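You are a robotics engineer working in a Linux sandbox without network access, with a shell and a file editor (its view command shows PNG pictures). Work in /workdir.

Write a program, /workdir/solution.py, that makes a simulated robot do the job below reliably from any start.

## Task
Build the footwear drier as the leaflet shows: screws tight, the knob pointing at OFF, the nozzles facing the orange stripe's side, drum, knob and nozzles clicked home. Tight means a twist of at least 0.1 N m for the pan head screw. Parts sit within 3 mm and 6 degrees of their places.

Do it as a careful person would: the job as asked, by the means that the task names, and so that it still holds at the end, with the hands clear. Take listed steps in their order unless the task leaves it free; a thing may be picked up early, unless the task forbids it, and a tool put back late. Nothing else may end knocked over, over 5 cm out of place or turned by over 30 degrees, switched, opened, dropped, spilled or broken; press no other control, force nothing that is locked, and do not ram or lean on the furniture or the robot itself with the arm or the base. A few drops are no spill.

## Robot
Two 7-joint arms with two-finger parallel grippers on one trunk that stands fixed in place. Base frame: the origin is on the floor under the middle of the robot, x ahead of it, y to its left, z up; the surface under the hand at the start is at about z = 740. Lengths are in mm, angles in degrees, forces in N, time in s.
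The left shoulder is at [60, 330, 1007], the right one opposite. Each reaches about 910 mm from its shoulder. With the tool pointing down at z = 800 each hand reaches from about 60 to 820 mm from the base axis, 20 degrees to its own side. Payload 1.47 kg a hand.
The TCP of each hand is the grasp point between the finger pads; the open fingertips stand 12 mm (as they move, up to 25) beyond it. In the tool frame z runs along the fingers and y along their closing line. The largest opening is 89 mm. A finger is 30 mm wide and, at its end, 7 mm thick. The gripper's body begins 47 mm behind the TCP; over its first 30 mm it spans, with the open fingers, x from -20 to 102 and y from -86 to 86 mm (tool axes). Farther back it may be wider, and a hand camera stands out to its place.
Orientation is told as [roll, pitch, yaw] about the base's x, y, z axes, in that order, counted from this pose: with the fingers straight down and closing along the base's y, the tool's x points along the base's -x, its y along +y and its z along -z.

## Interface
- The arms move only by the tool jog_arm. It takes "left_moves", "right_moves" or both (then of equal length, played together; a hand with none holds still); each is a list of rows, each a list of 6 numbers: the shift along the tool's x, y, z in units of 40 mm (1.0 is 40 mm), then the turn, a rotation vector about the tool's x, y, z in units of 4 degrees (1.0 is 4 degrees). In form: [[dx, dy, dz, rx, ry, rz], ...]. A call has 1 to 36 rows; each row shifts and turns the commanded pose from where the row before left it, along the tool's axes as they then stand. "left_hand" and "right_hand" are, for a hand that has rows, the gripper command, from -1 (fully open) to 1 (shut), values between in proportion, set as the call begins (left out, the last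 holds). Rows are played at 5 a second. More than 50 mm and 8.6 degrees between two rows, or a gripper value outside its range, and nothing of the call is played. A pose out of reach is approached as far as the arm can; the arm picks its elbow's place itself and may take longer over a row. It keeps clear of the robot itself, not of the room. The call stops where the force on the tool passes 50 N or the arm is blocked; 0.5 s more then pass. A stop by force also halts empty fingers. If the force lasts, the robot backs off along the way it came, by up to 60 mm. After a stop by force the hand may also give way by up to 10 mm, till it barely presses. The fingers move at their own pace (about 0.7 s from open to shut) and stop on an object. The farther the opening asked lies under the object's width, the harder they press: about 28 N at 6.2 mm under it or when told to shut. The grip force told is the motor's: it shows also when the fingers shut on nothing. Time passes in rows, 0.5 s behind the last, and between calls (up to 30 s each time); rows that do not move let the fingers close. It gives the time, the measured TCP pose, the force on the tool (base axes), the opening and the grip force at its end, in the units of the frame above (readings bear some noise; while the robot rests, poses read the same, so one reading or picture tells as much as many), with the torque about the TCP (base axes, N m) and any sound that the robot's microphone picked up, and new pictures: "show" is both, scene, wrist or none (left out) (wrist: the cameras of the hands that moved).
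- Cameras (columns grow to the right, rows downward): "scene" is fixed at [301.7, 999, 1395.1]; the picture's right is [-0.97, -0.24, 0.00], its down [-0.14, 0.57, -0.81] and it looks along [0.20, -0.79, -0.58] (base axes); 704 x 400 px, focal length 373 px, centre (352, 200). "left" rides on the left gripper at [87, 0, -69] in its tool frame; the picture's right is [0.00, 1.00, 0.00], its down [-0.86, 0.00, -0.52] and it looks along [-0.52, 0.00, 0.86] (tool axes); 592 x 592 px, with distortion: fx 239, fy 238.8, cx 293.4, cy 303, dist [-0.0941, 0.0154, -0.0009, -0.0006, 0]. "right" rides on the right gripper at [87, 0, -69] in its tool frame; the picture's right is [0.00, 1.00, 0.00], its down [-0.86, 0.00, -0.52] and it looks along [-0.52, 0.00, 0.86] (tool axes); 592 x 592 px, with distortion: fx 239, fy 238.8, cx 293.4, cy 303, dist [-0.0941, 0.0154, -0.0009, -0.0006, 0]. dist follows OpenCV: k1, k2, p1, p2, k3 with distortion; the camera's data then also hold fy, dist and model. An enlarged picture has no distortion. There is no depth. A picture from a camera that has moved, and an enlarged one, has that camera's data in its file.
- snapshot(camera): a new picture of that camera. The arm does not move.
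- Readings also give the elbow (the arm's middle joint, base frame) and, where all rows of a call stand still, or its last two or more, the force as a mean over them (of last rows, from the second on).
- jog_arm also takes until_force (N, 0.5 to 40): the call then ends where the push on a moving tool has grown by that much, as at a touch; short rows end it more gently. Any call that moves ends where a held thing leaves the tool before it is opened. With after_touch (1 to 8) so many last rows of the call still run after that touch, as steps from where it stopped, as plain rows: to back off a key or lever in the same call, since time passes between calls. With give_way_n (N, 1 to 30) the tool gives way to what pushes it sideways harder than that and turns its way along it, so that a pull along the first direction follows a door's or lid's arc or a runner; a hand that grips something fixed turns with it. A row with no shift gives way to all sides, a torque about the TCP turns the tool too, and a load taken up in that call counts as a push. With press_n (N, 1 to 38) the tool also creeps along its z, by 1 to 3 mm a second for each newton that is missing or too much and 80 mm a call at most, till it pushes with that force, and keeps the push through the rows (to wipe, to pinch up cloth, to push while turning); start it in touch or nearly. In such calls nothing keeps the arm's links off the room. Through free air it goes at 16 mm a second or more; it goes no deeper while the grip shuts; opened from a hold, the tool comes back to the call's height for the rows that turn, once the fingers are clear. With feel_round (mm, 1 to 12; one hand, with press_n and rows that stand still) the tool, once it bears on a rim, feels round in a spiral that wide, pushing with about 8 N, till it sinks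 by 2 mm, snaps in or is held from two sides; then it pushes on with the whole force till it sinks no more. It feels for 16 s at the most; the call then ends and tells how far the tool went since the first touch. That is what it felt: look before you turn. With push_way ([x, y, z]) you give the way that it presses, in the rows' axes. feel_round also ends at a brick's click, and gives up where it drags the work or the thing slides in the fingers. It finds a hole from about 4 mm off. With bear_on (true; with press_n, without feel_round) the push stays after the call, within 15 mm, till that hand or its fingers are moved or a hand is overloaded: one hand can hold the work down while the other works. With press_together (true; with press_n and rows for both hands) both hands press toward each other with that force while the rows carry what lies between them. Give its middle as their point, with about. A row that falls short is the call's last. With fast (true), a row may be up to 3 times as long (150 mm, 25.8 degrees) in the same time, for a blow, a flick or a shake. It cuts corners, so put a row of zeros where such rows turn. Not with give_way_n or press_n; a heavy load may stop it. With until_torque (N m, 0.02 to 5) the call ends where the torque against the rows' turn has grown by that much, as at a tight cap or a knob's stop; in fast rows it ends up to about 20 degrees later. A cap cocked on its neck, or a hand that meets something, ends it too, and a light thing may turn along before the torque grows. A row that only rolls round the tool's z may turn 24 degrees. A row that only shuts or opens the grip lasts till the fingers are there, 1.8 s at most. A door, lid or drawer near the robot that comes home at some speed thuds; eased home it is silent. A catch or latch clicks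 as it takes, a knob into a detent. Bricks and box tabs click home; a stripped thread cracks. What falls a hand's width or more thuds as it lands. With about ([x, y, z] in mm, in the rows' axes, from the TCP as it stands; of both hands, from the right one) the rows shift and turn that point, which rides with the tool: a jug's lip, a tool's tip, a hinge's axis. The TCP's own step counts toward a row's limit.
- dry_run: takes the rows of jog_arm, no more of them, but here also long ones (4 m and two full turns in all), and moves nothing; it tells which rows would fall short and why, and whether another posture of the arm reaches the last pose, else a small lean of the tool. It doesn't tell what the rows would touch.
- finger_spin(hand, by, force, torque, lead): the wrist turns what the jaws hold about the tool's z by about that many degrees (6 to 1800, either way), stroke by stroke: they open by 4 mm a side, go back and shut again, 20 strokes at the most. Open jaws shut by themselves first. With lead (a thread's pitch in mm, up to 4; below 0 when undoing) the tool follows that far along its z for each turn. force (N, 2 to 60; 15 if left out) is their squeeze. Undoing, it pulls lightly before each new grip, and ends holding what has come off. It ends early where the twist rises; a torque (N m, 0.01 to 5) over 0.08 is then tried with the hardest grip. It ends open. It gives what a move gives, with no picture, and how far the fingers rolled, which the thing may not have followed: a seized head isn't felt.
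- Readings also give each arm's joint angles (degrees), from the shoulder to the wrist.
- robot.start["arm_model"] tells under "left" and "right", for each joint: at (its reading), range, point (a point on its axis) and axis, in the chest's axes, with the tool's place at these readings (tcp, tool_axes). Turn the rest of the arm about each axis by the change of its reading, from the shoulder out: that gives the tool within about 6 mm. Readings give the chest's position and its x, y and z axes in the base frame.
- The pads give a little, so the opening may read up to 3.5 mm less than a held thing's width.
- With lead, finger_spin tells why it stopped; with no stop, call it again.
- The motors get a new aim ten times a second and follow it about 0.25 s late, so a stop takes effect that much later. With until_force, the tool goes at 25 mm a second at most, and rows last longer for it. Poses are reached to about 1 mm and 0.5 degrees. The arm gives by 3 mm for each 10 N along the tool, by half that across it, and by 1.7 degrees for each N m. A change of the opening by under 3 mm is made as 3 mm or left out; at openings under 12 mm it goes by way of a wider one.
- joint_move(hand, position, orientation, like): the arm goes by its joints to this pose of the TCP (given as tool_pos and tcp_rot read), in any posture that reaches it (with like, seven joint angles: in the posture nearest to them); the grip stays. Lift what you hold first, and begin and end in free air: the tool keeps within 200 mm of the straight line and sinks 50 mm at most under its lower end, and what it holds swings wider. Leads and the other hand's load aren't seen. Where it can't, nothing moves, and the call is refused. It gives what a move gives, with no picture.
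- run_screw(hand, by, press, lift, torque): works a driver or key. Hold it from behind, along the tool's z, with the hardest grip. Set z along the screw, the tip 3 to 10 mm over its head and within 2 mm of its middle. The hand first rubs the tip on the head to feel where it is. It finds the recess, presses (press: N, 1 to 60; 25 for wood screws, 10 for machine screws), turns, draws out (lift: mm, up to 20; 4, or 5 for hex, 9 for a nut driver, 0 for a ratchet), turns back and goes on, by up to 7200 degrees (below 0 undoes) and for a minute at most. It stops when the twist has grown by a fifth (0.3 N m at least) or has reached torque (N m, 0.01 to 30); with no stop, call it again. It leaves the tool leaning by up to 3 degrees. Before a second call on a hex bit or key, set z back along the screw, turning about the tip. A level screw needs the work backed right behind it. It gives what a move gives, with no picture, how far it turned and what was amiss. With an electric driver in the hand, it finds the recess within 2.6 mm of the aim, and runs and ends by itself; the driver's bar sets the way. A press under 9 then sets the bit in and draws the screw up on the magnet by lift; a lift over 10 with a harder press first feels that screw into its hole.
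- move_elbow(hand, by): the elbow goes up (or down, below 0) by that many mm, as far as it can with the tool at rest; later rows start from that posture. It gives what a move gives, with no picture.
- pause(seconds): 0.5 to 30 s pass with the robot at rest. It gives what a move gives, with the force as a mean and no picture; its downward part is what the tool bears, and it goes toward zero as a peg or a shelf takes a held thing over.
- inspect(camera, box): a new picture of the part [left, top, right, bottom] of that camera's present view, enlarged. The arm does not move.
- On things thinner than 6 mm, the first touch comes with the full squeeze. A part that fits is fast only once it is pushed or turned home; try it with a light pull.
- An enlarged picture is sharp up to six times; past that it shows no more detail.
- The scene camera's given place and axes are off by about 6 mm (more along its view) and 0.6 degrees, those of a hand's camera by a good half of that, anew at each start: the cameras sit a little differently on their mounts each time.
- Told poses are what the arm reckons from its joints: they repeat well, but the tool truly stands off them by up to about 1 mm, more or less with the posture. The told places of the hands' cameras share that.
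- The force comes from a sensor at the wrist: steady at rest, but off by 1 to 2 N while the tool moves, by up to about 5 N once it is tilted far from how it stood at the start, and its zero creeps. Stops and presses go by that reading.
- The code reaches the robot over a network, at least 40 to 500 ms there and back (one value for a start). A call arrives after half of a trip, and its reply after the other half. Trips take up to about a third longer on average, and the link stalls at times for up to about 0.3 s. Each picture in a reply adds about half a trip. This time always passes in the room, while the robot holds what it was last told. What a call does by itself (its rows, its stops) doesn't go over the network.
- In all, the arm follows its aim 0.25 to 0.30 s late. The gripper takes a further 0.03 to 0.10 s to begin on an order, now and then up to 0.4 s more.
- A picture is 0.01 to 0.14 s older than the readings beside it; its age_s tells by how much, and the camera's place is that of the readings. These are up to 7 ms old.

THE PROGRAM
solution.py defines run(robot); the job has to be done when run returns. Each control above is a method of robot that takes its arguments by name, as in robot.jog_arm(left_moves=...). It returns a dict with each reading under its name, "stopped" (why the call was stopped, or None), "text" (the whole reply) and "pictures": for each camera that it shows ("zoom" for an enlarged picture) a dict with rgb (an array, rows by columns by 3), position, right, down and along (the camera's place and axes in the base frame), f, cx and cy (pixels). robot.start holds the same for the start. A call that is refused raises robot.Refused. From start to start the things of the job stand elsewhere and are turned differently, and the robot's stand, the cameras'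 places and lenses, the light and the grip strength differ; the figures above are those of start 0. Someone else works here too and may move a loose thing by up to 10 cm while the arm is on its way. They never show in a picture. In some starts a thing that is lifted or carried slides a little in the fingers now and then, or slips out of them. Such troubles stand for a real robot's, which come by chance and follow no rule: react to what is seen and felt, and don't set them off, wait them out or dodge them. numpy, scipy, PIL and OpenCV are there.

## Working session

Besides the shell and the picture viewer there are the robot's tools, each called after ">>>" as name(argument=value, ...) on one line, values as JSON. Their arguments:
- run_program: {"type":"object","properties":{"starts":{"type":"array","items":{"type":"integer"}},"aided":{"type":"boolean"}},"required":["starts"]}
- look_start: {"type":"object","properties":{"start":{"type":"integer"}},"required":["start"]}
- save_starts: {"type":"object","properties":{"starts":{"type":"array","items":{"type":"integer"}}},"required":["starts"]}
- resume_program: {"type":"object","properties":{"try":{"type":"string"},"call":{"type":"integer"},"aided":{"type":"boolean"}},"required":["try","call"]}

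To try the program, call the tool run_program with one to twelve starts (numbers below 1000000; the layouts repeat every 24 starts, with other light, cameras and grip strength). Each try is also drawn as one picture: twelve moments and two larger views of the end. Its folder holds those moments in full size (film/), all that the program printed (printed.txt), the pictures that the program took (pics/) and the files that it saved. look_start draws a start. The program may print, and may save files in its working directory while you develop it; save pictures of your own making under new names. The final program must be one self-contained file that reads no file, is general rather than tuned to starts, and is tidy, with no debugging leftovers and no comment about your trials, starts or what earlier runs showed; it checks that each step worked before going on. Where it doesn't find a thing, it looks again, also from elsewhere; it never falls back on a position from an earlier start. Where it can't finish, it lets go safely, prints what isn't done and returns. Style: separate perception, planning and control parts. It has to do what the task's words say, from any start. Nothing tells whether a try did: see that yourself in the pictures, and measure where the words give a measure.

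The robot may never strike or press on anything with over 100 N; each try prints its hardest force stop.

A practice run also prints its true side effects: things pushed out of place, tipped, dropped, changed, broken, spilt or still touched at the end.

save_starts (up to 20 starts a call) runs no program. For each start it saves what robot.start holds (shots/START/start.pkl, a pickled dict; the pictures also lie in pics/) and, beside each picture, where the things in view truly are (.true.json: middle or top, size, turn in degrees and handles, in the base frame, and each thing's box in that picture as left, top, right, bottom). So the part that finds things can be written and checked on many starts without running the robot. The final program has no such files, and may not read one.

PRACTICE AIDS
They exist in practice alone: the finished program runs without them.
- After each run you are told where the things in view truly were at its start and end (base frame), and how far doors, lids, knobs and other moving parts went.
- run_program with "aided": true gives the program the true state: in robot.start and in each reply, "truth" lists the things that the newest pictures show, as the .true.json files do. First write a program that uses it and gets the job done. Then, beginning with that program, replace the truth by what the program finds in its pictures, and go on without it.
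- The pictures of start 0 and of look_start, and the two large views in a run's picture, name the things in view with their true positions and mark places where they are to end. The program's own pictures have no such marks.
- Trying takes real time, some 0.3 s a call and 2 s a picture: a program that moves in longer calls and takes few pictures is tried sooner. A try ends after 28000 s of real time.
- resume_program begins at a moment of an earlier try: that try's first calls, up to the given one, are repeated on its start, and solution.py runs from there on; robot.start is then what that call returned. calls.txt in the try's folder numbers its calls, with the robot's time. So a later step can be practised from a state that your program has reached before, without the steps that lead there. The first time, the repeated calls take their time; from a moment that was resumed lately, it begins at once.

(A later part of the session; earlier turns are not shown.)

```bash
cd /workdir; cat dev/src/65_skills.py
```

```text
class Seat:
    """The place of a part on a base (a thing, or the part in another seat). Heights count from that place.

    entry   the height at which the part meets the seat's rim
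    loose   the height at which it comes to rest, before it is clicked or screwed home
    let_go  the height at which the fingers leave it to drop in, if they cannot follow it down
    leeway  by how much it may seem to stand too high, and to tilt, while it is not yet fast
    """

    def __init__(self, kind, base, place, entry, loose=0.0, let_go=None, leeway=(4, 6)):
        self.kind, self._base, self.place = kind, base, place
        self.entry, self.loose, self.let_go, self.leeway = entry, loose, let_go, leeway
        self.thing, self.sunk = None, 0.0       # the part in it, and how far that has been screwed in

    @property
    def base(self):
        return self._base.thing if isinstance(self._base, Seat) else self._base

    @property
    def is_filled(self):
        return self.thing is not None and self.thing.base is self.base is not None

    @property
    def is_open(self):
        """Whether it is empty, and on a base that is in its place."""
        on_hand = self._base.is_filled if isinstance(self._base, Seat) else self._base.found
        return on_hand and not self.is_filled

    @property
    def home(self):
        return self.base.pose @ self.place

    @property
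    def lowest(self):
        return self.loose if self.let_go is None else self.let_go

    @property
    def target(self):
        """The pose to which the hand brings the part."""
        return self.home @ shift(z=self.lowest)

    @property
    def rise(self):
        """How far above the target the hand takes its last look."""
        return self.entry - self.lowest + (37 if self.kind is NOZZLE else 22)

    @property
    def skew(self):
        """The turn that would make its part point the right way."""
        return twist_of(inv(self.thing.pose) @ self.home)[5]

    def holds(self, thing):
        """Whether a part sits in the seat, loose or fast."""
        error = twist_of(inv(self.home) @ self.kind.turned_like(thing.pose, self.home))
        high, tilt = np.maximum(self.leeway, (4, 6)) if thing.fast else self.leeway
        return norm(error[:2]) < 3 and -7 < error[2] < self.loose + high and norm(error[3:5]) < tilt

    def take(self, thing):
        """Notes that the part is in the seat. One that can turn there keeps its heading."""
        yaw = twist_of(inv(self.home) @ thing.pose)[5] if self.kind in (KNOB, NOZZLE) else 0
        self.thing, thing.base = thing, self.base
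        thing.local = self.place @ shift(z=0 if thing.fast else self.loose - self.sunk) @ turn(Z, yaw)


class Hands:
    """The skills of the two arms: looking for things, taking them, and putting them in place."""

    SURVEY = {"left": ((380, 700), (620, 580), (400, 420), (660, 300), (400, 130), (620, 60)),
              "right": ((400, -60), (640, -130), (640, -350), (400, -330))}
    PECKS = [(0, 0), (1, 0), (-1, 0), (0, 1), (0, -1), (2, 0), (-2, 0), (1, 1), (-1, -1), (1, -1), (-1, 1), (3, 0), (-3, 0)]
    TORQUE, RECESS = 0.25, 5                    # N m to which a screw is tightened; how deep the driver sits in its head
    SCREW_NEARER = 0.9                          # how much nearer to the camera a held screw seems than it is

    def __init__(self, robot, world):
        self.world, self.arms = world, [Arm(robot, "left"), Arm(robot, "right")]
        self.shunned = []                               # tool poses at which something has gone wrong
        self.misses = collections.Counter()             # how often in a row each thing has not been got hold of
        self.pressed = []                               # the parts that have been pressed home
        self.holster_tries = 0                          # how often the screwdriver, as now held, has been taken there
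        self.holster = Seat(DRIVER, world.one(JIG), HOLSTERED, entry=73)

    def planner(self, thing, **options):
        return Planner(self.world, thing, self.arms, self.shunned, **options)

    # ---- Travelling ----

    def _route(self, arm, goal, opening):
        points = [hand_cloud(round(width))[0][::3] for width in (arm.opening, opening) if width is not None]
        if arm.load is not None:
            points.append(load_points(arm.load.kind, inv(arm.load.local)))
        relief = Relief(self.world.besides(arm.load), self.world.safe_floor())
        return route(arm.shoulder, relief, arm.aim, goal, np.vstack(points), arm.twist)

    def _follow(self, arm, poses, goal, opening):
        """Straight up, along the poses, and then warily straight down."""
        if gap(arm.aim, poses[0])[0] > 2:
            arm.move(poses[0])
        arm.move(*poses, opening=opening)
        arm.raise_elbow()
        if gap(arm.aim, goal)[0] > 0.5:
            arm.move(goal, until_force=12)

    def park(self, arm):
        if not arm.parked:
            poses = self._route(arm, arm.parking, None)
            if poses is not None:
                try:
                    self._follow(arm, poses, arm.parking, None)
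                except Trouble:
                    if arm.bumped or arm.load is not None:
                        raise
            if gap(arm.pose, arm.parking)[0] > 10 or not arm.raise_elbow() or arm.wound_up:
                arm.unwind(arm.parking)
            arm.parked = True

    def travel(self, arm, goal, opening=None):
        """Takes the hand over all things to the goal. The other arm makes room first."""
        for other in self.arms:
            if other is not arm or (arm.wound_up and arm.load is None):
                self.park(other)
        poses = self._route(arm, goal, opening)
        if poses is None:
            self.park(arm)
            poses = self._route(arm, goal, opening)
        if poses is None:
            raise Trouble(f"the {arm.side} hand has no way to its goal")
        arm.parked = False
        self._follow(arm, poses, goal, opening)

    # ---- Looking ----

    def look(self, arm, *clouds):
        """The hand's view, and enlarged views of the clouds of points."""
        view = arm.look()
        label_colours(view, arm.table_hue)
        self.world.blank_room(view)
        self.world.notice_gone(view)
        return [view] + [enlarged for points in clouds for enlarged in arm.enlarge(view, points)]

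    def survey(self, offset=(0, 0), yaw=180):
        """Views of the whole table, for each arm."""
        views = {arm: [] for arm in self.arms}
        for arm in self.arms:
            for place in self.SURVEY[arm.side]:
                pose = pointing_down((*np.add(place, offset), TABLE + 320), yaw, 28)
                if np.isfinite(Posture(arm.shoulder, pose[None]).strain(lenient=1)[0]):
                    self.travel(arm, pose, Arm.WIDEST)
                    views[arm].append(arm.look())
        return views

    def first_survey(self):
        """Surveys the table, and learns from it how each camera sits and what colour it gives the table."""
        world, by_arm = self.world, self.survey()
        for arm, views in by_arm.items():
            arm.mount = fit_mount(views, arm.mount, arm.opening)
            arm.table_hue = table_hue(views)
            for view in views:
                label_colours(view, arm.table_hue)
        everything = sum(by_arm.values(), [])
        world.outline_table(everything)
        world.discover(everything, (EASEL, CASE, PLATE, RACK))
        for (arm, views), kinds in zip(by_arm.items(), ((CASE, PLATE), (CASE, RACK))):
            bodies = [thing for thing in world.besides() if thing.kind in kinds]
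            if bodies:
                arm.mount = arm.mount @ fit_tilt(bodies, views, inv(arm.mount)[:3, 3])
        for view in everything:
            world.blank_room(view)
        for thing in world.besides():
            thing.pose = Search(thing.kind, everything, world.besides(thing)).refine(thing.pose, 2.0)[0]
        return everything

    def later_survey(self, offset=(0, 0), yaw=180):
        by_arm = self.survey(offset, yaw)
        for arm, views in by_arm.items():
            for view in views:
                label_colours(view, arm.table_hue)
                self.world.blank_room(view)
                self.world.notice_gone(view)
        return sum(by_arm.values(), [])

    def face(self, thing, earlier=()):
        """Brings a hand to see a thing from a good side, other than that of the earlier views. Returns its arm, if any."""
        for _ in range(3):
            arm, tool = plan_view(self.world, thing, self.arms, self.shunned, [view.eye for view in earlier])
            try:
                if arm is not None:
                    with self.shunning(tool):
                        self.travel(arm, tool, Arm.WIDEST)
                return arm
            except Trouble:
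                if any(each.bumped for each in self.arms):
                    raise
        return None

    def overlook(self, thing, earlier, *clouds):
        arm = self.face(thing, earlier)
        return [] if arm is None else self.look(arm, *clouds or [thing.corners()])

    def examine(self, thing):
        """Looks closely at where a thing is thought to be, and from further sides as long as doubt remains."""
        views = self.overlook(thing, []) if thing.kind in (CASE, PLATE) else []
        for _ in range(3):
            earlier, before = views[-2:], thing.heart
            views = earlier + self.overlook(thing, earlier)
            if len(views) == len(earlier):
                return
            merit = self.world.locate(thing, views)
            settled, plain = norm(thing.heart - before) < 15, thing.kind.is_at_rest(thing.pose)
            if (plain and merit > (World.SURE if settled else 0.72)) or (earlier and settled):
                return

    def comb(self, screw, spot):
        """Looks for a screw round about a spot, in one enlarged view after another, and examines the likeliest finds."""
        screw.pose = moved(screw.pose, spot - screw.heart)
        arm, zooms, finds = self.face(screw), [], []
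        if arm is not None:
            view, = self.look(arm)
            for place in self.world.screw_places(screw, view, spot):
                if len(zooms) < 24 and not any(zoom.frames(place, 80) for zoom in zooms):
                    zooms += arm.enlarge(view, place[None])
                    finds.append(ScrewSearch(zooms[-1:], self.world.besides()).best(self.world.over_table))
        for pose, merit in sorted(finds, key=lambda find: -find[1])[:3]:
            if merit > World.FAINT and not screw.found:
                screw.pose = pose
                self.examine(screw)

    def _try_places(self, thing, views, refuted, count):
        """Examines up to so many of the places where the views seem to show a missing thing."""
        for _ in range(count):
            pose, merit = (None, 0) if thing.found else self.world.search(thing, views, away_from(refuted))
            if merit > 0:
                thing.pose = pose
                self.examine(thing)
                if not thing.found:
                    refuted.append(carry(pose, thing.kind.heart))

    def track_down(self, views):
        """Takes in what the views show of the missing things, and examines the likely places of the rest."""
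        case, refuted = self.world.one(CASE), collections.defaultdict(list)
        self.world.discover(views, INVENTORY)
        for thing in self.world.missing():
            self._try_places(thing, views, refuted[thing.kind], 2)
            if thing.kind is SCREW:
                for spot in self.world.screw_haunts():
                    if not thing.found:
                        self.comb(thing, spot)
                self._try_places(thing, views, refuted[SCREW], 4)
            if case.found and not thing.found:
                thing.pose = case.pose @ shift(z=LEDGE)
                self.examine(thing)

    def find_missing(self):
        """Looks for each missing thing where it was last, and then all over the table from new sides."""
        for thing in self.world.missing():
            if thing.local is not None:
                self.examine(thing)
                if thing.kind is SCREW and not thing.found:
                    self.comb(thing, thing.heart)
        for offset, yaw in (((0, 0), 180), ((-30, 90), 150), ((20, -90), 210)):
            if self.world.missing():
                self.track_down(self.later_survey(offset, yaw))
        if self.world.missing():
            raise Trouble(f"the {self.world.missing()[0].kind.name} cannot be found")

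    # ---- Taking and putting ----

    def grasp(self, move):
        """Takes hold of a thing. Returns False, without doing so, if it is not where the move expects it."""
        arm, thing = move.arm, move.thing
        with self.shunning(move.start @ move.grip):
            self.travel(arm, shift(z=HOVER) @ move.start @ move.grip, pick_opening(move.width))
            views = self.look(arm, thing.corners())
            if thing.base is None:
                self.world.locate(thing, views)
            elif not self.world.refit(thing, views):
                raise Trouble(f"the {thing.kind.name} is not where it was")
            start = thing.kind.turned_like(thing.pose, move.start)
            distance, angle = gap(start @ shift(*thing.kind.heart), move.start @ shift(*thing.kind.heart))
            if not thing.found or distance > 4 or angle > 5:
                if thing.found and thing.base is None and not thing.kind.is_at_rest(thing.pose):
                    self.examine(thing)
                return False
            self.misses[thing] += 1
            self._descend(arm, thing, start @ move.grip)
            arm.set_opening(0)
            least = 2.5 if thing.kind is SCREW else move.width - 4.5            # a screw may be caught by its shank
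            if not least < arm.opening < move.width + 3:
                width = arm.opening
                arm.set_opening(pick_opening(move.width))
                raise Trouble(f"the fingers shut to {width:.0f} mm on the {thing.kind.name}")
        error = twist_of(inv(start @ move.grip) @ arm.pose) * (1, 0, 1, 0, 1, 0)        # the pads settle the rest
        thing.base, thing.local, arm.load = arm, inv(move.grip @ pose_of(error)), thing
        self.holster_tries = self.misses[thing] = 0
        return True

    @contextlib.contextmanager
    def shunning(self, tool):
        """Keeps later plans away from this pose of the tool, if trouble arises."""
        try:
            yield
        except Trouble:
            self.shunned.append(tool)
            raise

    def _descend(self, arm, thing, tool):
        """Lowers the open hand round a thing. Where the fingertips must all but touch the ground, it feels for it."""
        clearance = carry(tool, hand_cloud(round(arm.opening))[0])[:, 2].min() - thing.corners()[:, 2].min()
        arm.move(shift(z=HOVER - 10) @ tool)
        if clearance < 2 and thing.base is None and not arm.touch(shift(z=2) @ tool, 8, 5):
            if arm.touch(shift(z=-clearance - 2.5) @ tool, 3, 0.5) and arm.pose[2, 3] < tool[2, 3] + 2:
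                tool = shift(z=arm.pose[2, 3] + max(clearance, 0.8) - tool[2, 3]) @ tool
        arm.touch(tool, 8, 5)
        if gap(arm.pose, tool)[0] > 3:
            arm.bumped = True
            raise Trouble(f"the hand met something on its way down to the {thing.kind.name}")

    def release(self, arm, base=None):
        """Opens the fingers a little and lifts them clear."""
        arm.load.ride_on(base)
        arm.load = None
        arm.set_opening(release_opening(arm.opening + 1))
        arm.rise(10, stride=5)
        arm.rise(HOVER - 10)

    def deliver(self, move, seat=None):
        """Carries the held thing to the move's goal; if it has slid too far for that, it is set down elsewhere."""
        arm, thing = move.arm, move.thing
        for _ in range(4):
            rise = seat.rise if move.final else HOVER
            self.travel(arm, shift(z=rise) @ move.goal @ move.grip)
            foot = thing.corners()[thing.corners()[:, 2] < thing.corners()[:, 2].min() + 50]
            views = self.look(arm, np.vstack([foot, foot - move.final * rise * Z]))
            if not self.world.refit_held(thing, views):
                break
            if move.final and not self.world.refit(seat.base, views):
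                if seat is self.holster:
                    self.world.locate(seat.base, views)
                raise Trouble(f"the {seat.base.kind.name} is not where it was")
            goal = thing.kind.turned_like(seat.target, move.goal) if move.final else move.goal
            distance, angle = gap(goal @ inv(thing.local), move.goal @ move.grip)
            if distance < 6 and angle < 4:
                return self.insert(arm, seat, goal) if move.final else self.set_down(arm, goal)
            planner = self.planner(thing)
            move = move.final and planner.direct(seat.target, seat.rise) or planner.aside()
            if move is None:
                break
        raise Trouble(f"the {thing.kind.name} sits badly in the fingers")

    def set_down(self, arm, goal):
        """Lowers the held thing till it touches, and lets go. If that is not where it should, it has to be sought."""
        thing, tool = arm.load, goal @ inv(arm.load.local)
        arm.move(shift(z=HOVER - 10) @ tool, until_force=6)
        for height, force, stride in ((4, 6, 5), (-4, 3, 0.7), (-60, 3, 2)):
            if arm.touch(shift(z=height) @ tool, force, stride):
                break
        as_planned = gap(arm.pose, tool)[0] < 6 and thing.kind.is_at_rest(goal)
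        self.release(arm)
        thing.pose, thing.found = goal, as_planned

    def nudge(self, stroke):
        """Pushes or drags a thing with the shut fingertips. It and its neighbours must then be sought anew."""
        arm = stroke.arm
        self.shunned.append(stroke.start)
        self.misses[stroke.thing] = 0
        self.travel(arm, shift(z=30) @ stroke.start, 0)
        if arm.touch(shift(z=-8 * stroke.on_top) @ stroke.start, 3, 1):
            arm.touch(shift(z=-1.2) @ arm.aim, 8, 1)
        arm.touch(shift(z=arm.aim[2, 3] - stroke.end[2, 3]) @ stroke.end, 8, 3)
        arm.rise(HOVER)
        for thing in self.world.loose():
            thing.found = norm(thing.heart - stroke.thing.heart) > stroke.thing.shape.radius + 30

    def insert(self, arm, seat, goal):
        """Lowers the held part into its seat, and checks that it is in. A nozzle wobbles, and is checked once clicked."""
        thing, tool = arm.load, shift(z=-seat.lowest) @ goal @ inv(arm.load.local)
        arm.snapped = False
        with self.shunning(tool):
            self._feel_for_seat(arm, seat, tool)
            thing.fast = arm.snapped
            self.release(arm)
            seat.take(thing)
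            if thing.kind is not NOZZLE or thing.fast:
                self.confirm(arm, seat)

    def _feel_for_seat(self, arm, seat, tool):
        """Lowers the part again and again, round about the tool's pose, until it is in or too tight to come back out."""
        small = seat.let_go is not None
        sight = unit(arm.load.heart - carry(arm.pose, arm.mount[:3, 3])) * (1, 1, 0)
        steps = np.array([unit(sight), np.cross(Z, unit(sight))]) * (1.0 if small else 1.8)
        clear, rim = seat.entry + 15, seat.entry
        for peck in self.PECKS:
            aim = moved(tool, peck @ steps - small * self.SCREW_NEARER * sight)
            arm.move(shift(z=clear) @ aim, stride=10)
            if self._lower_lightly(arm, seat, aim) if small else self._lower_firmly(arm, seat, aim, rim):
                return
            height = arm.height_over(tool)
            clear, rim = max(height, seat.entry) + 4, np.clip(height, rim, seat.entry + 4)
            if arm.touch(shift(z=clear + 1 - height) @ arm.aim, 20, 3):
                return
        raise Trouble(f"the {seat.kind.name} does not go into its seat")

    @staticmethod
    def _lower_lightly(arm, seat, aim):
        """Lowers a part that the least force would swing in the fingers. Returns whether it has gone in."""
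        arm.touch(shift(z=seat.entry + 3) @ aim, 3, 2)
        arm.touch(shift(z=seat.lowest) @ aim, 2, 0.5)
        return arm.height_over(aim) < seat.entry - 2.3

    @staticmethod
    def _lower_firmly(arm, seat, aim, rim):
        """Lowers a part, and presses harder once it is past the rim. Returns whether it has gone in."""
        arm.touch(shift(z=seat.lowest - 1) @ aim, 4, 1.5)
        arm.press(6, 2.5)
        if arm.height_over(aim) < -12:
            arm.move(shift(z=seat.entry + 15) @ aim, stride=10)
            raise Trouble(f"the {seat.kind.name} has given way in the fingers")
        if arm.height_over(aim) > rim - 2:
            return False
        for force in (14, 22) if seat.kind in (FILTER, NOZZLE) else (14,):
            if arm.height_over(aim) > seat.loose + 1 + 2 * (force > 14):
                arm.press(force, 3)
        arm.ease()
        return arm.height_over(aim) < (seat.entry - 2 if seat.kind is NOZZLE else seat.loose + 4)

    def is_seated(self, seat, views):
        """Whether the views show the part in its seat. If they do not seem to, it is looked at from two more sides."""
        thing = seat.thing
        for attempt in range(3):
            if attempt:
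                views = self.overlook(thing, views) + views[:2 * (attempt - 1)]
            before = thing.local
            seated = self.world.measure(thing, views, doubting=True) and seat.holds(thing)
            thing.local = thing.local if seated else before
            seat.take(thing)
            if seated:
                return True
        return False

    def confirm(self, arm, seat):
        if not self.is_seated(seat, self.look(arm, seat.thing.corners())):
            raise Trouble(f"the {seat.kind.name} is not in its seat")

    def check(self, stand, seats):
        """Looks whether the case or the jig is still in its place, and all that shows of the parts seated on it."""
        def showing():
            return (seat for seat in seats
                    if seat.is_filled and seat.thing.rides_on(stand) and not self.world.is_covered(seat.thing))

        views = self.overlook(stand, [], stand.corners(), *(seat.thing.corners() for seat in showing()))
        plate = self.world.one(PLATE)
        if not self.world.refit(plate if plate.base is stand else stand, views[:1]):
            self.examine(stand)
        for seat in showing():
            thing, before = seat.thing, seat.thing.local
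            zooms = sorted((view for view in views[1:] if view.frames(thing.corners()).all()), key=lambda view: view.focal)
            if stand.found and not self.is_seated(seat, views[:1] + zooms[-1:]):
                thing.ride_on(None)
                self.examine(thing)
                if thing is plate:
                    self.examine(stand)
            elif gap(before, thing.local)[1] < 4:       # it was measured from closer by
                thing.local = before

    def click(self, seat):
        """Presses a part home with the shut fingertips till it clicks, or for a second time with all force."""
        thing = seat.thing
        arm, tool = plan_press(self.arms, Relief(self.world.besides()), carry(thing.pose, thing.kind.height * Z))
        if arm is None:
            raise Trouble(f"no hand can press on the {thing.kind.name}")
        self.travel(arm, shift(z=25) @ tool, 0)
        arm.snapped, arm.idle_force = False, 0.0
        touched = arm.touch(shift(z=-12) @ tool, 3, 1.5)
        if touched:
            for force in (12, 22, 31, 38, 38):
                if not arm.snapped:
                    arm.press(force, 2.5)
            arm.ease()
        sunk = -arm.height_over(tool)
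        arm.rise(10, stride=5)
        arm.rise(HOVER - 20)
        thing.fast = arm.snapped or (touched and thing in self.pressed and sunk > seat.loose - 2)
        self.pressed.append(thing)
        seat.take(thing)
        self.confirm(arm, seat)
        if not thing.fast:
            raise Trouble(f"the {thing.kind.name} has not clicked")

    def straighten(self, seat):
        """Turns a seated part till it points the right way."""
        thing = seat.thing
        for _ in range(4):
            move = abs(seat.skew) > 2.5 and self.planner(thing).direct(thing.pose @ turn(Z, seat.skew), 0)
            if not move:
                break
            if self.grasp(move):
                try:
                    move.arm.move(thing.pose @ turn(Z, seat.skew) @ inv(thing.local), stride=2)
                finally:
                    self.release(move.arm, seat.base)
                self.confirm(move.arm, seat)
        if abs(seat.skew) > 5:
            raise Trouble(f"the {thing.kind.name} does not point the right way")

    def drag(self, arm, path):
        """Draws the held case along the path, with the gripped wall a little off the table."""
        case, grip = arm.load, inv(arm.load.local)
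        try:
            for pose in path:
                if arm.touch(shift(z=3) @ pose @ grip, 25, 5):
                    break
            arm.touch(shift(z=-3) @ arm.aim, 10, 1)
        finally:
            self.release(arm)
            case.pose = upright(case.pose)
        self.examine(case)

    def drive(self, move, seat):
        """Sets the held screwdriver on a screw and turns it. The screw is fast if it is then tight and down."""
        arm, driver, screw = move.arm, move.thing, seat.thing
        self.travel(arm, shift(z=20) @ move.goal @ move.grip)
        views = self.look(arm, np.vstack([screw.corners(), driver.pose[:3, 3] + 30 * Z]))
        if not self.world.refit_held(driver, views) or not self.world.measure(screw, views):
            raise Trouble("the screw and the screwdriver's tip are not both seen")
        seat.take(screw)
        plumb = pointing_down((0, 0, 0), heading(-arm.aim[:3, 0]))
        on_head = moved(plumb, carry(screw.pose, SCREW.height * Z) - carry(plumb, driver.local[:3, 3]))
        arm.move(shift(z=15) @ on_head)
        arm.move(shift(z=6) @ on_head, stride=5)
        stopped = next(filter(None, (arm.run_screw(self.TORQUE) for _ in range(8))), "")
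        lowest = arm.pose
        arm.rise(8, stride=4)
        arm.rise(22)
        views = self.look(arm, np.vstack([screw.corners(), driver.pose[:3, 3] + 30 * Z]))
        self.world.refit_held(driver, views)
        proud = carry(inv(seat.home) @ lowest, driver.local[:3, 3])[2] + self.RECESS - SCREW.height
        seat.sunk = np.clip(seat.loose - proud, 0, seat.loose)
        seat.take(screw)
        screw.fast = self.world.measure(screw, views) and "grown" in stopped and proud < 2.5
        seat.base.fast |= screw.fast
        seat.take(screw)

    def free(self, arm):
        """Leaves the hand empty: the screwdriver goes back to its holster, a part onto the table."""
        thing = arm.load
        if thing is None:
            return
        arm.pause()
        if arm.is_empty():
            arm.load = None
            return self.world.lose(thing)
        seen = self.world.refit_held(thing, self.look(arm, thing.corners()))
        planner = self.planner(thing)
        if thing.kind is DRIVER and seen and self.holster.is_open and self.holster_tries < 3:
            move = planner.direct(self.holster.target, self.holster.rise)
            if move:
                self.holster_tries += 1
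                return self.deliver(move, self.holster)
        move = planner.aside() or planner.anyhow()
        if move is None:
            raise Trouble(f"there is no room to set the {thing.kind.name} down")
        self.travel(arm, shift(z=HOVER) @ move.goal @ move.grip)
        self.set_down(arm, move.goal)
        thing.found &= seen

    def back_off(self):
        """Lifts the hands that have run into something. Returns whether there were any."""
        bumped = [arm for arm in self.arms if arm.bumped]
        for arm in bumped:
            with contextlib.suppress(Trouble):
                arm.rise(40, stride=10)
            arm.bumped = False
        return bool(bumped)
```

```bash
cd /workdir; cat dev/src/40_world.py; cat dev/src/70_job.py
```

```text
def upright(pose):
    """The pose set level on the table."""
    return shift(*pose[:2, 3], TABLE) @ turn(Z, heading(pose[:3, 0]))


def away_from(places):
    """The region that leaves out these places."""
    return lambda points: np.all([norm((points - place)[:, :2], axis=1) > 15 for place in places], axis=0)


def askew(kind, home, like):
    """Poses in which a part may be lodged in its seat, tilted and standing high. One with a front keeps its heading."""
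    home = home @ turn(Z, twist_of(inv(home) @ like)[5] * (kind in (KNOB, NOZZLE)))
    for way, tilt in itertools.product(range(0, 360, 90 if len(kind.spins) < len(ROUND) else 45), (1, 2)):
        tilted = turn(bearing(way), tilt * min(8, 300 / kind.shape.radius))
        yield home @ shift(z=-carry(tilted, kind.shape.corners)[:, 2].min()) @ tilted


def dots_on_top(pod, views, others):
    """The scent pod's pose, turned end for end if a close view shows its ring of six dots at the other end."""
    verdicts = []
    for view, (height, side) in itertools.product(views, ((POD.height, 1), (0, -1))):
        rings = carry(pod.pose, lathe(*((radius, height) for radius in (7.5, 8.3, 9)), sides=48))
        sharpness = view.focal[0] / norm(view.eye - pod.heart) * side * unit(view.eye - rings[0]) @ pod.pose[:3, 2]
        if sharpness > 1.2 and view.sees(rings, others).mean() > 0.9:
            light = np.log(view.sample(view.rgb, rings).mean(1) + 8).reshape(3, -1)
            dotted = np.abs(np.fft.rfft(light)[:, 6]).max() / 48
            verdicts.append((sharpness, side * ((dotted > 0.12) * 1 - (dotted < 0.06))))
    return pod.pose @ about(POD.shape.centre, turn(X, 180 * (max(verdicts, default=(0, 0))[1] < 0)))


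class World:
    """What is known of the table top and of the things on it."""

    SURE, LEAST = 0.62, 0.48                    # merits: beyond doubt from afar, and the least to be believed close by
    FAINT = 0.38                                # with less support than this, a base is no longer in its place

    def __init__(self):
        self.things = [Thing(kind) for kind in INVENTORY]
        self.seats, self.edges = [], None

    def all_of(self, kind):
        return [thing for thing in self.things if thing.kind is kind]

    def one(self, kind):
        return self.all_of(kind)[0]

    def besides(self, *left_out):
        """The things that have been found, without the given ones and what rides on these."""
        return [thing for thing in self.things
                if thing.found and not any(thing.rides_on(other) for other in left_out)]

    def loose(self):
        """The parts that the robot may pick up."""
        return [thing for thing in self.besides()
                if thing.base is None and thing.kind.pinches and thing.kind not in (CASE, DRIVER)]

    def movable(self):
        """The things that stand free on the table, and are large enough to be missed from afar."""
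        return [thing for thing in self.besides() if thing.base is None and thing.kind not in (CASE, EASEL, RACK, SCREW)]

    def strays(self):
        """The loose parts that lie in or on the case."""
        back = inv(self.one(CASE).pose)
        return [thing for thing in self.loose() if (np.abs(carry(back, thing.skin())[:, :2]) < (108, 83)).all(1).any()]

    def missing(self):
        """The things that the job needs and whose places are not known."""
        return [thing for thing in self.things if not thing.found and thing.kind not in (EASEL, RACK)]

    def safe_floor(self):
        """The height that no missing thing can top, if it stands on the table."""
        return TABLE + max((thing.kind.height for thing in self.missing()), default=0)

    def is_covered(self, thing):
        top = carry(thing.pose, thing.kind.height * Z)
        return any(other.hides(top + 400 * Z, top[None] - Z, 0)[0] for other in self.besides() if other is not thing)

    def lose(self, thing):
        """Notes that a thing has fallen, and is to be sought under where it was."""
        for rider in self.things:
            if rider.base is thing:
                self.lose(rider)
        thing.ride_on(None)
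        thing.found = False
        thing.pose = shift(z=-Relief(self.besides(thing)).room(thing.skin()[None], Relief.CLOSE)[0][0]) @ thing.pose

    def inset(self, points):
        """How far points lie within the edge of the table."""
        return -(points[..., :2] @ self.edges[:, :2].T + self.edges[:, 2]).max(-1)

    def over_table(self, points):
        return self.inset(points) > 0

    def outline_table(self, views):
        self.edges = ConvexHull(table_outline(views)).equations

    def blank_room(self, view):
        """Marks what the view shows beyond the table."""
        points = box(np.arange(250, 1300, 10), np.arange(-700, 1150, 10), (TABLE,))
        view.labels[covered(view, points[self.over_table(points)]) == 0] = COLOURS.index("beyond")

    def open_ground(self, points):
        """Which points lie over the table and not behind the leaflet."""
        open_ = self.inset(points) > 5
        if self.one(EASEL).found:
            local = carry(inv(self.one(EASEL).pose), points)
            open_ &= (local[:, 0] < 0) | (np.abs(local[:, 1]) > 215)
        return open_

    def search(self, thing, views, region=lambda points: True):
        return Search(thing.kind, views, self.besides(thing)).best(lambda points: self.open_ground(points) & region(points))

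    def discover(self, views, kinds):
        """Takes in the missing things of these kinds that the views show beyond doubt. Screws are too small for that."""
        for thing in self.things:
            if not thing.found and thing.kind in kinds and thing.kind is not SCREW:
                if thing.kind is DRIVER and self.one(JIG).found:
                    thing.pose, merit = Search(DRIVER, views, self.besides()).refine(self.one(JIG).pose @ HOLSTERED, 2.0)
                    thing.found = merit > self.LEAST
                if not thing.found:
                    pose, merit = self.search(thing, views)
                    if merit > (self.SURE if thing.kind.pinches else self.LEAST):
                        thing.pose, thing.found = pose, True

    def locate(self, thing, views):
        """Fits a loose thing anew in close views, and searches round about if it is not where it was thought to be."""
        if thing.kind is CASE and self.one(PLATE).base is thing:
            return self._locate_closed(thing, self.one(PLATE), views)
        pose, merit = self._sought(thing, views, self.besides(thing))
        confirmed = thing.found and thing.kind is not SCREW and max(gap(pose, thing.pose)) < 3
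        thing.found = merit > (self.FAINT if confirmed else self.LEAST)
        if thing.found:
            self._settle(thing, pose, views)
        return merit

    def _settle(self, thing, pose, views):
        thing.pose = pose
        if thing.kind is POD:
            thing.pose = dots_on_top(thing, views, self.besides(thing))

    def _sought(self, thing, views, known):
        """The best pose for a thing and its merit. The searches grow wider for as long as that merit leaves doubt."""
        kind, former = thing.kind, thing.pose
        if kind is SCREW:
            return self._sought_screw(thing, views, known)
        riders = [Body(other.shape, inv(former) @ other.pose) for other in self.besides()
                  if other is not thing and other.rides_on(thing)]
        search = Search(kind, views, known, riders)

        def within(radius):
            return lambda points: (norm((points - thing.heart)[:, :2], axis=1) < radius) & self.over_table(points)

        def best_of(poses):
            return max((search.refine(guess, 2.0) for guess in poses), key=lambda result: result[1], default=(former, 0))

        homes = [seat.home @ shift(z=seat.loose) for seat in self.seats if seat.kind is kind and seat.is_open]
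        seated = (home @ turn(Z, yaw) for home in homes for yaw in range(0, 360 if len(kind.spins) == 1 else 1, 15))

        def lodged():
            near = [home for home in homes if norm(carry(home, kind.heart) - carry(pose, kind.heart)) < 25]
            return best_of(guess for home in near for guess in askew(kind, kind.turned_like(home, pose), pose))

        searches = [(1 if kind.shape.radius < 25 else 0.7, lambda: search.best(within(15))),
                    (0.66, lambda: best_of(seated)), (0.62, lambda: search.best(within(150))), (0.75, lodged)]
        if kind in (CASE, PLATE, JIG):
            searches.insert(0, (0.6, lambda: best_of(chase(kind.shape, search.mapped, former, kind is PLATE))))
        if kind not in (CASE, JIG):
            searches.append((0.62, lambda: FallenSearch(kind, views, known).best(within(150))))
        pose, merit = search.refine(former, 2.0)
        for enough, wider in searches:
            if merit < enough:
                other, better = wider()
                other = kind.turned_like(other, former)
                if better > merit + (0.02 if gap(other, pose)[0] < 15 and gap(other, pose)[1] < 30 else 0.06):
                    pose, merit = other, better
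        return pose, merit

    def _sought_screw(self, screw, views, known):
        search = ScrewSearch(views, known)
        if not search.views:
            return screw.pose, 0.0
        pose, merit = search.refine(screw.pose, 1.5) if screw.found else (screw.pose, 0.0)
        other, better = search.best(self.over_table)
        return (other, better) if better > merit + 0.03 else (pose, merit)

    def screw_places(self, screw, view, around):
        """The places near a point that are worth an enlarged view: specks of a screw's colours, and the flat tops of things."""
        def near(points):
            return (norm((points - around)[:, :2], axis=1) < 130) & self.over_table(points) & view.frames(points, 10)

        known = self.besides(screw)
        places = [carry(pose, SCREW.heart) for pose in Search(SCREW, [view], known).guesses(near)[0][:10]]
        for thing in known:
            if thing.kind.holes:
                points = carry(thing.pose, thing.shape.skin[np.isin(thing.shape.skin[:, 2].round(1), thing.kind.decks)][:200])
                places += list(points[near(points) & view.sees(points, known)])
        return places

    def screw_haunts(self):
        """Spots on the things on which a screw is hard to see from afar."""
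        spots = ((JIG, (-20, 0, 20)), (PLATE, (-55, 0, 10)), (PLATE, (55, 0, 10)))
        return [carry(self.one(kind).pose, np.array(spot)) for kind, spot in spots if self.one(kind).found]

    def _locate_closed(self, case, plate, views):
        """Finds the plate, and then whether the case has gone along with it or has stayed behind."""
        pose, merit = self._sought(plate, views, self.besides(case))
        if merit > self.LEAST:
            under = pose @ inv(plate.local)
            others = [*self.besides(case), Body(PLATE.shape, pose)]
            followed, stayed = (fit(Body(CASE.shape, upright(guess)), views, (2, 2, 0.5, 0.02, 0.02, 1), others)
                                for guess in (under, case.pose))
            if gap(followed[0], under)[0] < 6 and gap(followed[0], under)[1] < 3 and followed[1] > stayed[1] - 0.1:
                case.pose = followed[0]
            else:
                case.pose, plate.base, plate.pose = stayed[0], None, pose
        return merit

    def refit(self, thing, views):
        """Fits a thing anew, and first all that it stands on. Returns False if one of them is not in its place."""
        riders = [other for other in self.besides() if other.base is thing and other.kind not in LEANING]
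        others = [other for other in self.besides() if other is not thing and other not in riders]
        if thing.base is None:
            thing.pose = upright(thing.pose)
            close, far = (fit(thing, views, (slip, slip, 0.5, 0.02, 0.02, slip / 2), others, riders=riders, fewest=150)
                          for slip in (0.8, 2))
            pose, support = far if far[1] > close[1] + 0.05 else close
        elif self.refit(thing.base, views):
            lean = 1.0 if thing.kind is DRIVER else 0.3 if thing.kind in PIPES else 0.02
            spin = 1.0 if len(thing.kind.spins) == 1 else 0.02
            pose, support = fit(thing, views, (0.4, 0.4, 0.3, lean, lean, spin), others, pivot=thing.pose[:3, 3],
                                riders=riders, fewest=40)
        else:
            return False
        if support > self.FAINT:
            thing.pose = pose
        return not 0 < support <= self.FAINT

    def refit_held(self, thing, views):
        """Fits a thing in the hand, where it may have slid down or swung. Returns whether it was seen."""
        hand, others = thing.base, self.besides(thing)
        line, skin = hand.pose[:3, 1], carry(thing.local, thing.shape.skin)
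        pinched = skin[np.argsort(np.maximum(np.abs(skin[:, 0]) - 15, np.abs(skin[:, 2] - 6) - 19).clip(0)
                                  - 0.1 * np.abs(skin[:, 1]))[:10]]
        pivot = carry(hand.pose, pinched.mean(0) * (1, 0, 1))

        def fitted(motion, way, leeway):
            side = unit(np.cross(line, way))
            body = Body(thing.shape, motion @ thing.pose)
            return fit(body, views, leeway, others, np.c_[side, line, np.cross(side, line)], pivot)

        pose, support = fitted(np.eye(4), thing.heart - views[0].eye, (1, 0.4, 0.2, 1, 1, 1))
        step = min(10, np.degrees(8 / thing.shape.radius))
        swings = [shift(z=-slide) @ about(pivot, turn(line, angle)) for slide in (0, 10) for angle in np.arange(-70, 71, step)]
        for enough, motions, leeway in ((1, [np.eye(4)], (1.5, 0.4, 5, 1, 6, 1)), (0.58, swings, (2.5, 0.4, 4, 1, step / 2, 1))):
            if support < enough:
                other, better = max((fitted(motion, -Z, leeway) for motion in motions), key=lambda result: result[1])
                if better > support + (0.13 if thing.kind is SCREW and enough < 1 else 0.06):
                    pose, support = other, better
        if support > self.LEAST:
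            self._settle(thing, pose, views)
        return support > self.LEAST

    def measure(self, thing, views, doubting=False):
        """Fits a part in its seat, and returns whether it was seen. If doubting, it tries where else it may be lodged."""
        if not self.refit(thing.base, views):
            return False
        spin, others = 3.0 if len(thing.kind.spins) == 1 else 0.02, self.besides(thing)
        pose, support = fit(thing, views, (0.5, 0.5, 2.5, 1.5, 1.5, spin), others, pivot=thing.pose[:3, 3])
        doubting &= support < 0.72 and not thing.fast
        if doubting and thing.kind is SCREW:
            other, better = self._sought_screw(thing, views, others)
            pose, support = (other, better) if better else (pose, support)
        elif doubting:
            other, better = max((fit(Body(thing.shape, guess), views, (1.5, 1.5, 2, 3, 3, spin), others)
                                 for guess in askew(thing.kind, thing.pose, thing.pose)), key=lambda result: result[1])
            if better > support + 0.08:
                pose, support = other, better
        if support > self.LEAST:
            self._settle(thing, pose, views)
        return support > self.LEAST

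    def notice_gone(self, view):
        """Gives up the things in whose places the view shows the bare table."""
        for thing in self.movable():
            skin = thing.skin()[:60]
            if view.frames(skin, 40).all() and norm(thing.heart - view.eye) < 450:
                thing.found = is_one_of(view.sample(view.labels, skin), ["table"]).mean() < 0.6

    def review(self, views):
        """Gives up the things that views of the whole table do not show in their places."""
        for thing in self.movable():
            pose, merit = Search(thing.kind, views, self.besides(thing)).refine(thing.pose, 2.0)
            thing.found = merit > self.LEAST and gap(pose, thing.pose)[0] < 6


# ======================================================================================================
# JOB
# ======================================================================================================

class Job:
    """The leaflet's steps. Each can be taken up again from wherever it was left."""

    TRIES = 10

    def __init__(self, robot):
        self.world = World()
        self.hands = Hands(robot, self.world)
        case = self.world.one(CASE)
        motor = Seat(MOTOR, case, shift(0, 12, FLOOR), entry=7.5)
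        drum = Seat(DRUM, motor, shift(z=23), entry=9, loose=1)
        heaters = [Seat(HEATER, case, shift(x, 0, FLOOR), entry=14) for x in (-58, 58)]
        air_filter = Seat(FILTER, case, shift(0, 60, FLOOR), entry=14.5)
        timer = Seat(TIMER, case, shift(0, -48, FLOOR), entry=9)
        plate = Seat(PLATE, case, shift(z=LEDGE), entry=7, leeway=(2, 1.2))
        screws = [Seat(SCREW, plate, shift(*at, -10), entry=16, loose=6, let_go=12, leeway=(2.5, 8)) for at in SCREW_HOLES]
        pod = Seat(POD, plate, shift(0, 45, 6), entry=9)
        knob = Seat(KNOB, timer, shift(z=LEDGE + 7.7 - FLOOR), entry=13, loose=0.9)
        pipes = [Seat(LONG_PIPE if at[1] > 0 else SHORT_PIPE, plate, shift(*at, 6), entry=24) for at in SOCKETS]
        nozzles = [Seat(NOZZLE, pipe, shift(z=pipe.kind.height - 14), entry=14, loose=4.8) for pipe in reversed(pipes)]
        self.steps = [
            ("find the parts", self.take_stock, [None]),
            ("set the case within reach", self.bring_case_near, [None]),
            ("fetch the farthest parts", self.fetch_far_parts, [None]),
            ("put the motor in its ring", self.install, [motor]),
            ("click the drum on the motor", self.snap_on, [drum]),
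            ("put the heaters in", self.install, heaters),
            ("put the filter and the timer in", self.install, [air_filter, timer]),
            ("check the inside", self.check_inside, [None]),
            ("put the plate on", self.install, [plate]),
            ("put the screws in their holes", self.install, screws),
            ("tighten the screws", self.tighten, screws),
            ("put the screwdriver back", self.install, [self.hands.holster]),
            ("put the scent pod in", self.install, [pod]),
            ("click the knob on, pointing at OFF", self.snap_on, [knob]),
            ("put the pipes in", self.install, pipes),
            ("click the nozzles on, facing the stripe", self.snap_on, nozzles),
            ("check the drier", self.check_last, [None])]
        self.inner_seats = [motor, drum, *heaters, air_filter, timer]
        self.outer_seats = [plate, *screws, pod, knob, *pipes, *nozzles]
        self.world.seats = [*self.inner_seats, *self.outer_seats, self.hands.holster]

    def run(self):
        """Goes through the steps. After trouble it looks what is amiss and starts over, passing what is still done."""
        troubles, at = collections.Counter(), None
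        while True:
            try:
                if troubles:
                    self.recover(thorough=troubles[at] in (3, 6))
                for text, step, seats in self.steps:
                    for seat in seats:
                        at = text, seat
                        self.do(step, seat)
                print("The footwear drier is built.")
                break
            except Trouble as trouble:
                troubles[at] += 1
                if troubles[at] >= self.TRIES:
                    print(f"Stopped, as {trouble}. Not done: {'; '.join(self.left_to_do(at[0]))}.")
                    break
        self.stand_clear()

    @staticmethod
    def do(step, seat):
        return step() if seat is None else step(seat)

    def left_to_do(self, failed):
        """The step that has failed, and those whose parts are not in place or not fast."""
        return [text for text, step, seats in self.steps if text == failed or step == self.check_last or any(
            seat is not None and not (seat.is_filled and (seat.thing.fast or step == self.install)) for seat in seats)]

    def recover(self, thorough):
        """Empties the hands and checks the work. After a bump, or if asked to, it checks the whole table."""
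        hands, world = self.hands, self.world
        thorough |= hands.back_off()
        for arm in hands.arms:
            hands.free(arm)
        if thorough and world.edges is not None:
            world.review(hands.later_survey())
        if world.one(CASE).found:
            hands.check(world.one(CASE), self.outer_seats if self.is_closed() else self.inner_seats)
        if hands.holster.is_filled and world.one(JIG).found and self.is_closed():
            hands.check(world.one(JIG), [hands.holster])

    def is_closed(self):
        """Whether the plate lies on the case, well or badly."""
        return self.world.one(PLATE).found and self.world.one(PLATE).heart[2] > TABLE + 30

    def check_inside(self):
        if not self.is_closed():
            self.check(self.world.one(CASE), self.inner_seats)

    def check_last(self):
        self.check(self.world.one(JIG), [self.hands.holster])
        self.check(self.world.one(CASE), self.outer_seats)
        for seat in self.outer_seats:
            if seat.kind in (KNOB, NOZZLE):
                self.hands.straighten(seat)

    def check(self, stand, seats):
        self.hands.check(stand, seats)
        for seat in seats:
            if not seat.is_filled:
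                raise Trouble(f"the {seat.kind.name} has left its seat")

    def stand_clear(self):
        self.hands.back_off()
        for arm in self.hands.arms:
            for action in (self.hands.free, self.hands.free, self.hands.park):
                with contextlib.suppress(Trouble):
                    action(arm)

    def take_stock(self):
        if self.world.edges is None:
            self.hands.track_down(self.hands.first_survey())
        self.hands.find_missing()

    def carry_out(self, move, seat=None):
        if isinstance(move, Stroke):
            self.hands.nudge(move)
        elif self.hands.grasp(move):
            move.thing.fast = False
            self.hands.deliver(move, seat)

    def bring_case_near(self):
        """Draws the case to where the left hand can stand upright over all of it, after clearing the way."""
        hands, arm = self.hands, self.hands.arms[0]
        for _ in range(0 if self.is_closed() else 14):
            hands.find_missing()
            path, blockers = case_place(self.world, arm.shoulder)
            if gap(path[0], path[-1])[0] < 1 and gap(path[0], path[-1])[1] < 1:
                return
            if blockers:
                keep_out = [Body(CASE.shape, pose) for pose in path]
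                move = next(filter(None, (hands.planner(thing).aside(keep_out) for thing in blockers)), None)
            else:
                move = plan_drag(self.world, arm, path, hands.shunned)
            if move is None:
                return
            if blockers:
                self.carry_out(move)
            elif hands.grasp(move):
                hands.drag(arm, path)

    def fetch_far_parts(self):
        """Sets the parts at the very end of the reach nearer, while the drier is still low enough to reach over."""
        for thing, _ in itertools.product(self.world.loose(), range(3)):
            is_far = min(norm((thing.heart - arm.shoulder)[:2]) for arm in self.hands.arms) > 870
            move = thing.found and is_far and self.hands.planner(thing).aside()
            if move:
                self.carry_out(move)

    def install(self, seat):
        """Brings a part to its seat, by way of the table and after clearing the way where that is needed."""
        hands, last = self.hands, None
        for arm in () if seat.is_filled else hands.arms:
            hands.free(arm)
        for _ in range(12):
            if seat.is_filled:
                return
            hands.find_missing()
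            strays, parts = self.world.strays(), [thing for thing in self.world.all_of(seat.kind) if thing.base is None]
            parts.sort(key=lambda part: (part not in strays, part is not last, part.pose[2, 2] < 0.9,
                                         norm(part.heart - seat.home[:3, 3])))
            for part in parts:
                if seat.holds(part):
                    return seat.take(part)
            move = next(filter(None, self.moves_toward(seat, parts, strays)), None)
            if move is None:
                for part in parts:
                    hands.examine(part)
                raise Trouble(f"no way is found to bring the {seat.kind.name} to its seat")
            last = move.thing if move.thing in parts else last
            self.carry_out(move, seat)
        raise Trouble(f"the {seat.kind.name} has not come to its seat")

    def moves_toward(self, seat, parts, strays):
        """Plans for the next move, the most wanted first. What lies astray on the drier goes before all else."""
        hands, world = self.hands, self.world
        for stray in strays:
            planner = hands.planner(stray)
            yield planner.toward(seat.target, seat.rise) if stray in parts else planner.aside()
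        for stray in strays:
            yield plan_stroke(world, stray, hands.arms, hands.shunned)
        for part in parts:
            if hands.misses[part] >= 3:
                yield plan_stroke(world, part, hands.arms, hands.shunned)
            yield hands.planner(part).toward(seat.target, seat.rise)
        for part in parts:
            yield plan_clearing(world, part, hands.arms, hands.shunned, seat.target, seat.rise)
        for part in parts:
            yield plan_stroke(world, part, hands.arms, hands.shunned)

    def snap_on(self, seat):
        self.install(seat)
        if not seat.thing.fast:
            self.hands.click(seat)
        if seat.kind in (KNOB, NOZZLE):
            self.hands.straighten(seat)

    def tighten(self, seat):
        """Takes the screwdriver from behind, anew if it has swung in the fingers, and drives the screw home."""
        hands, driver = self.hands, self.world.one(DRIVER)
        for _ in range(5):
            if seat.thing.fast:
                return
            if driver.base not in hands.arms or angle_between(driver.local[:3, 2], -Z) > 1.5:
                self.install(hands.holster)
            over_head = seat.home @ shift(z=seat.loose + SCREW.height + 6)
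            move = hands.planner(driver, grips=Grips([pointing_down((0, 0, 180))], [32], [0])).direct(over_head, 20)
            if move is None:
                raise Trouble("the screwdriver cannot be brought over the screw")
            if driver.base is move.arm or hands.grasp(move):
                hands.drive(move, seat)
        raise Trouble("the screw does not get tight")


def run(robot):
    Job(robot).run()
```

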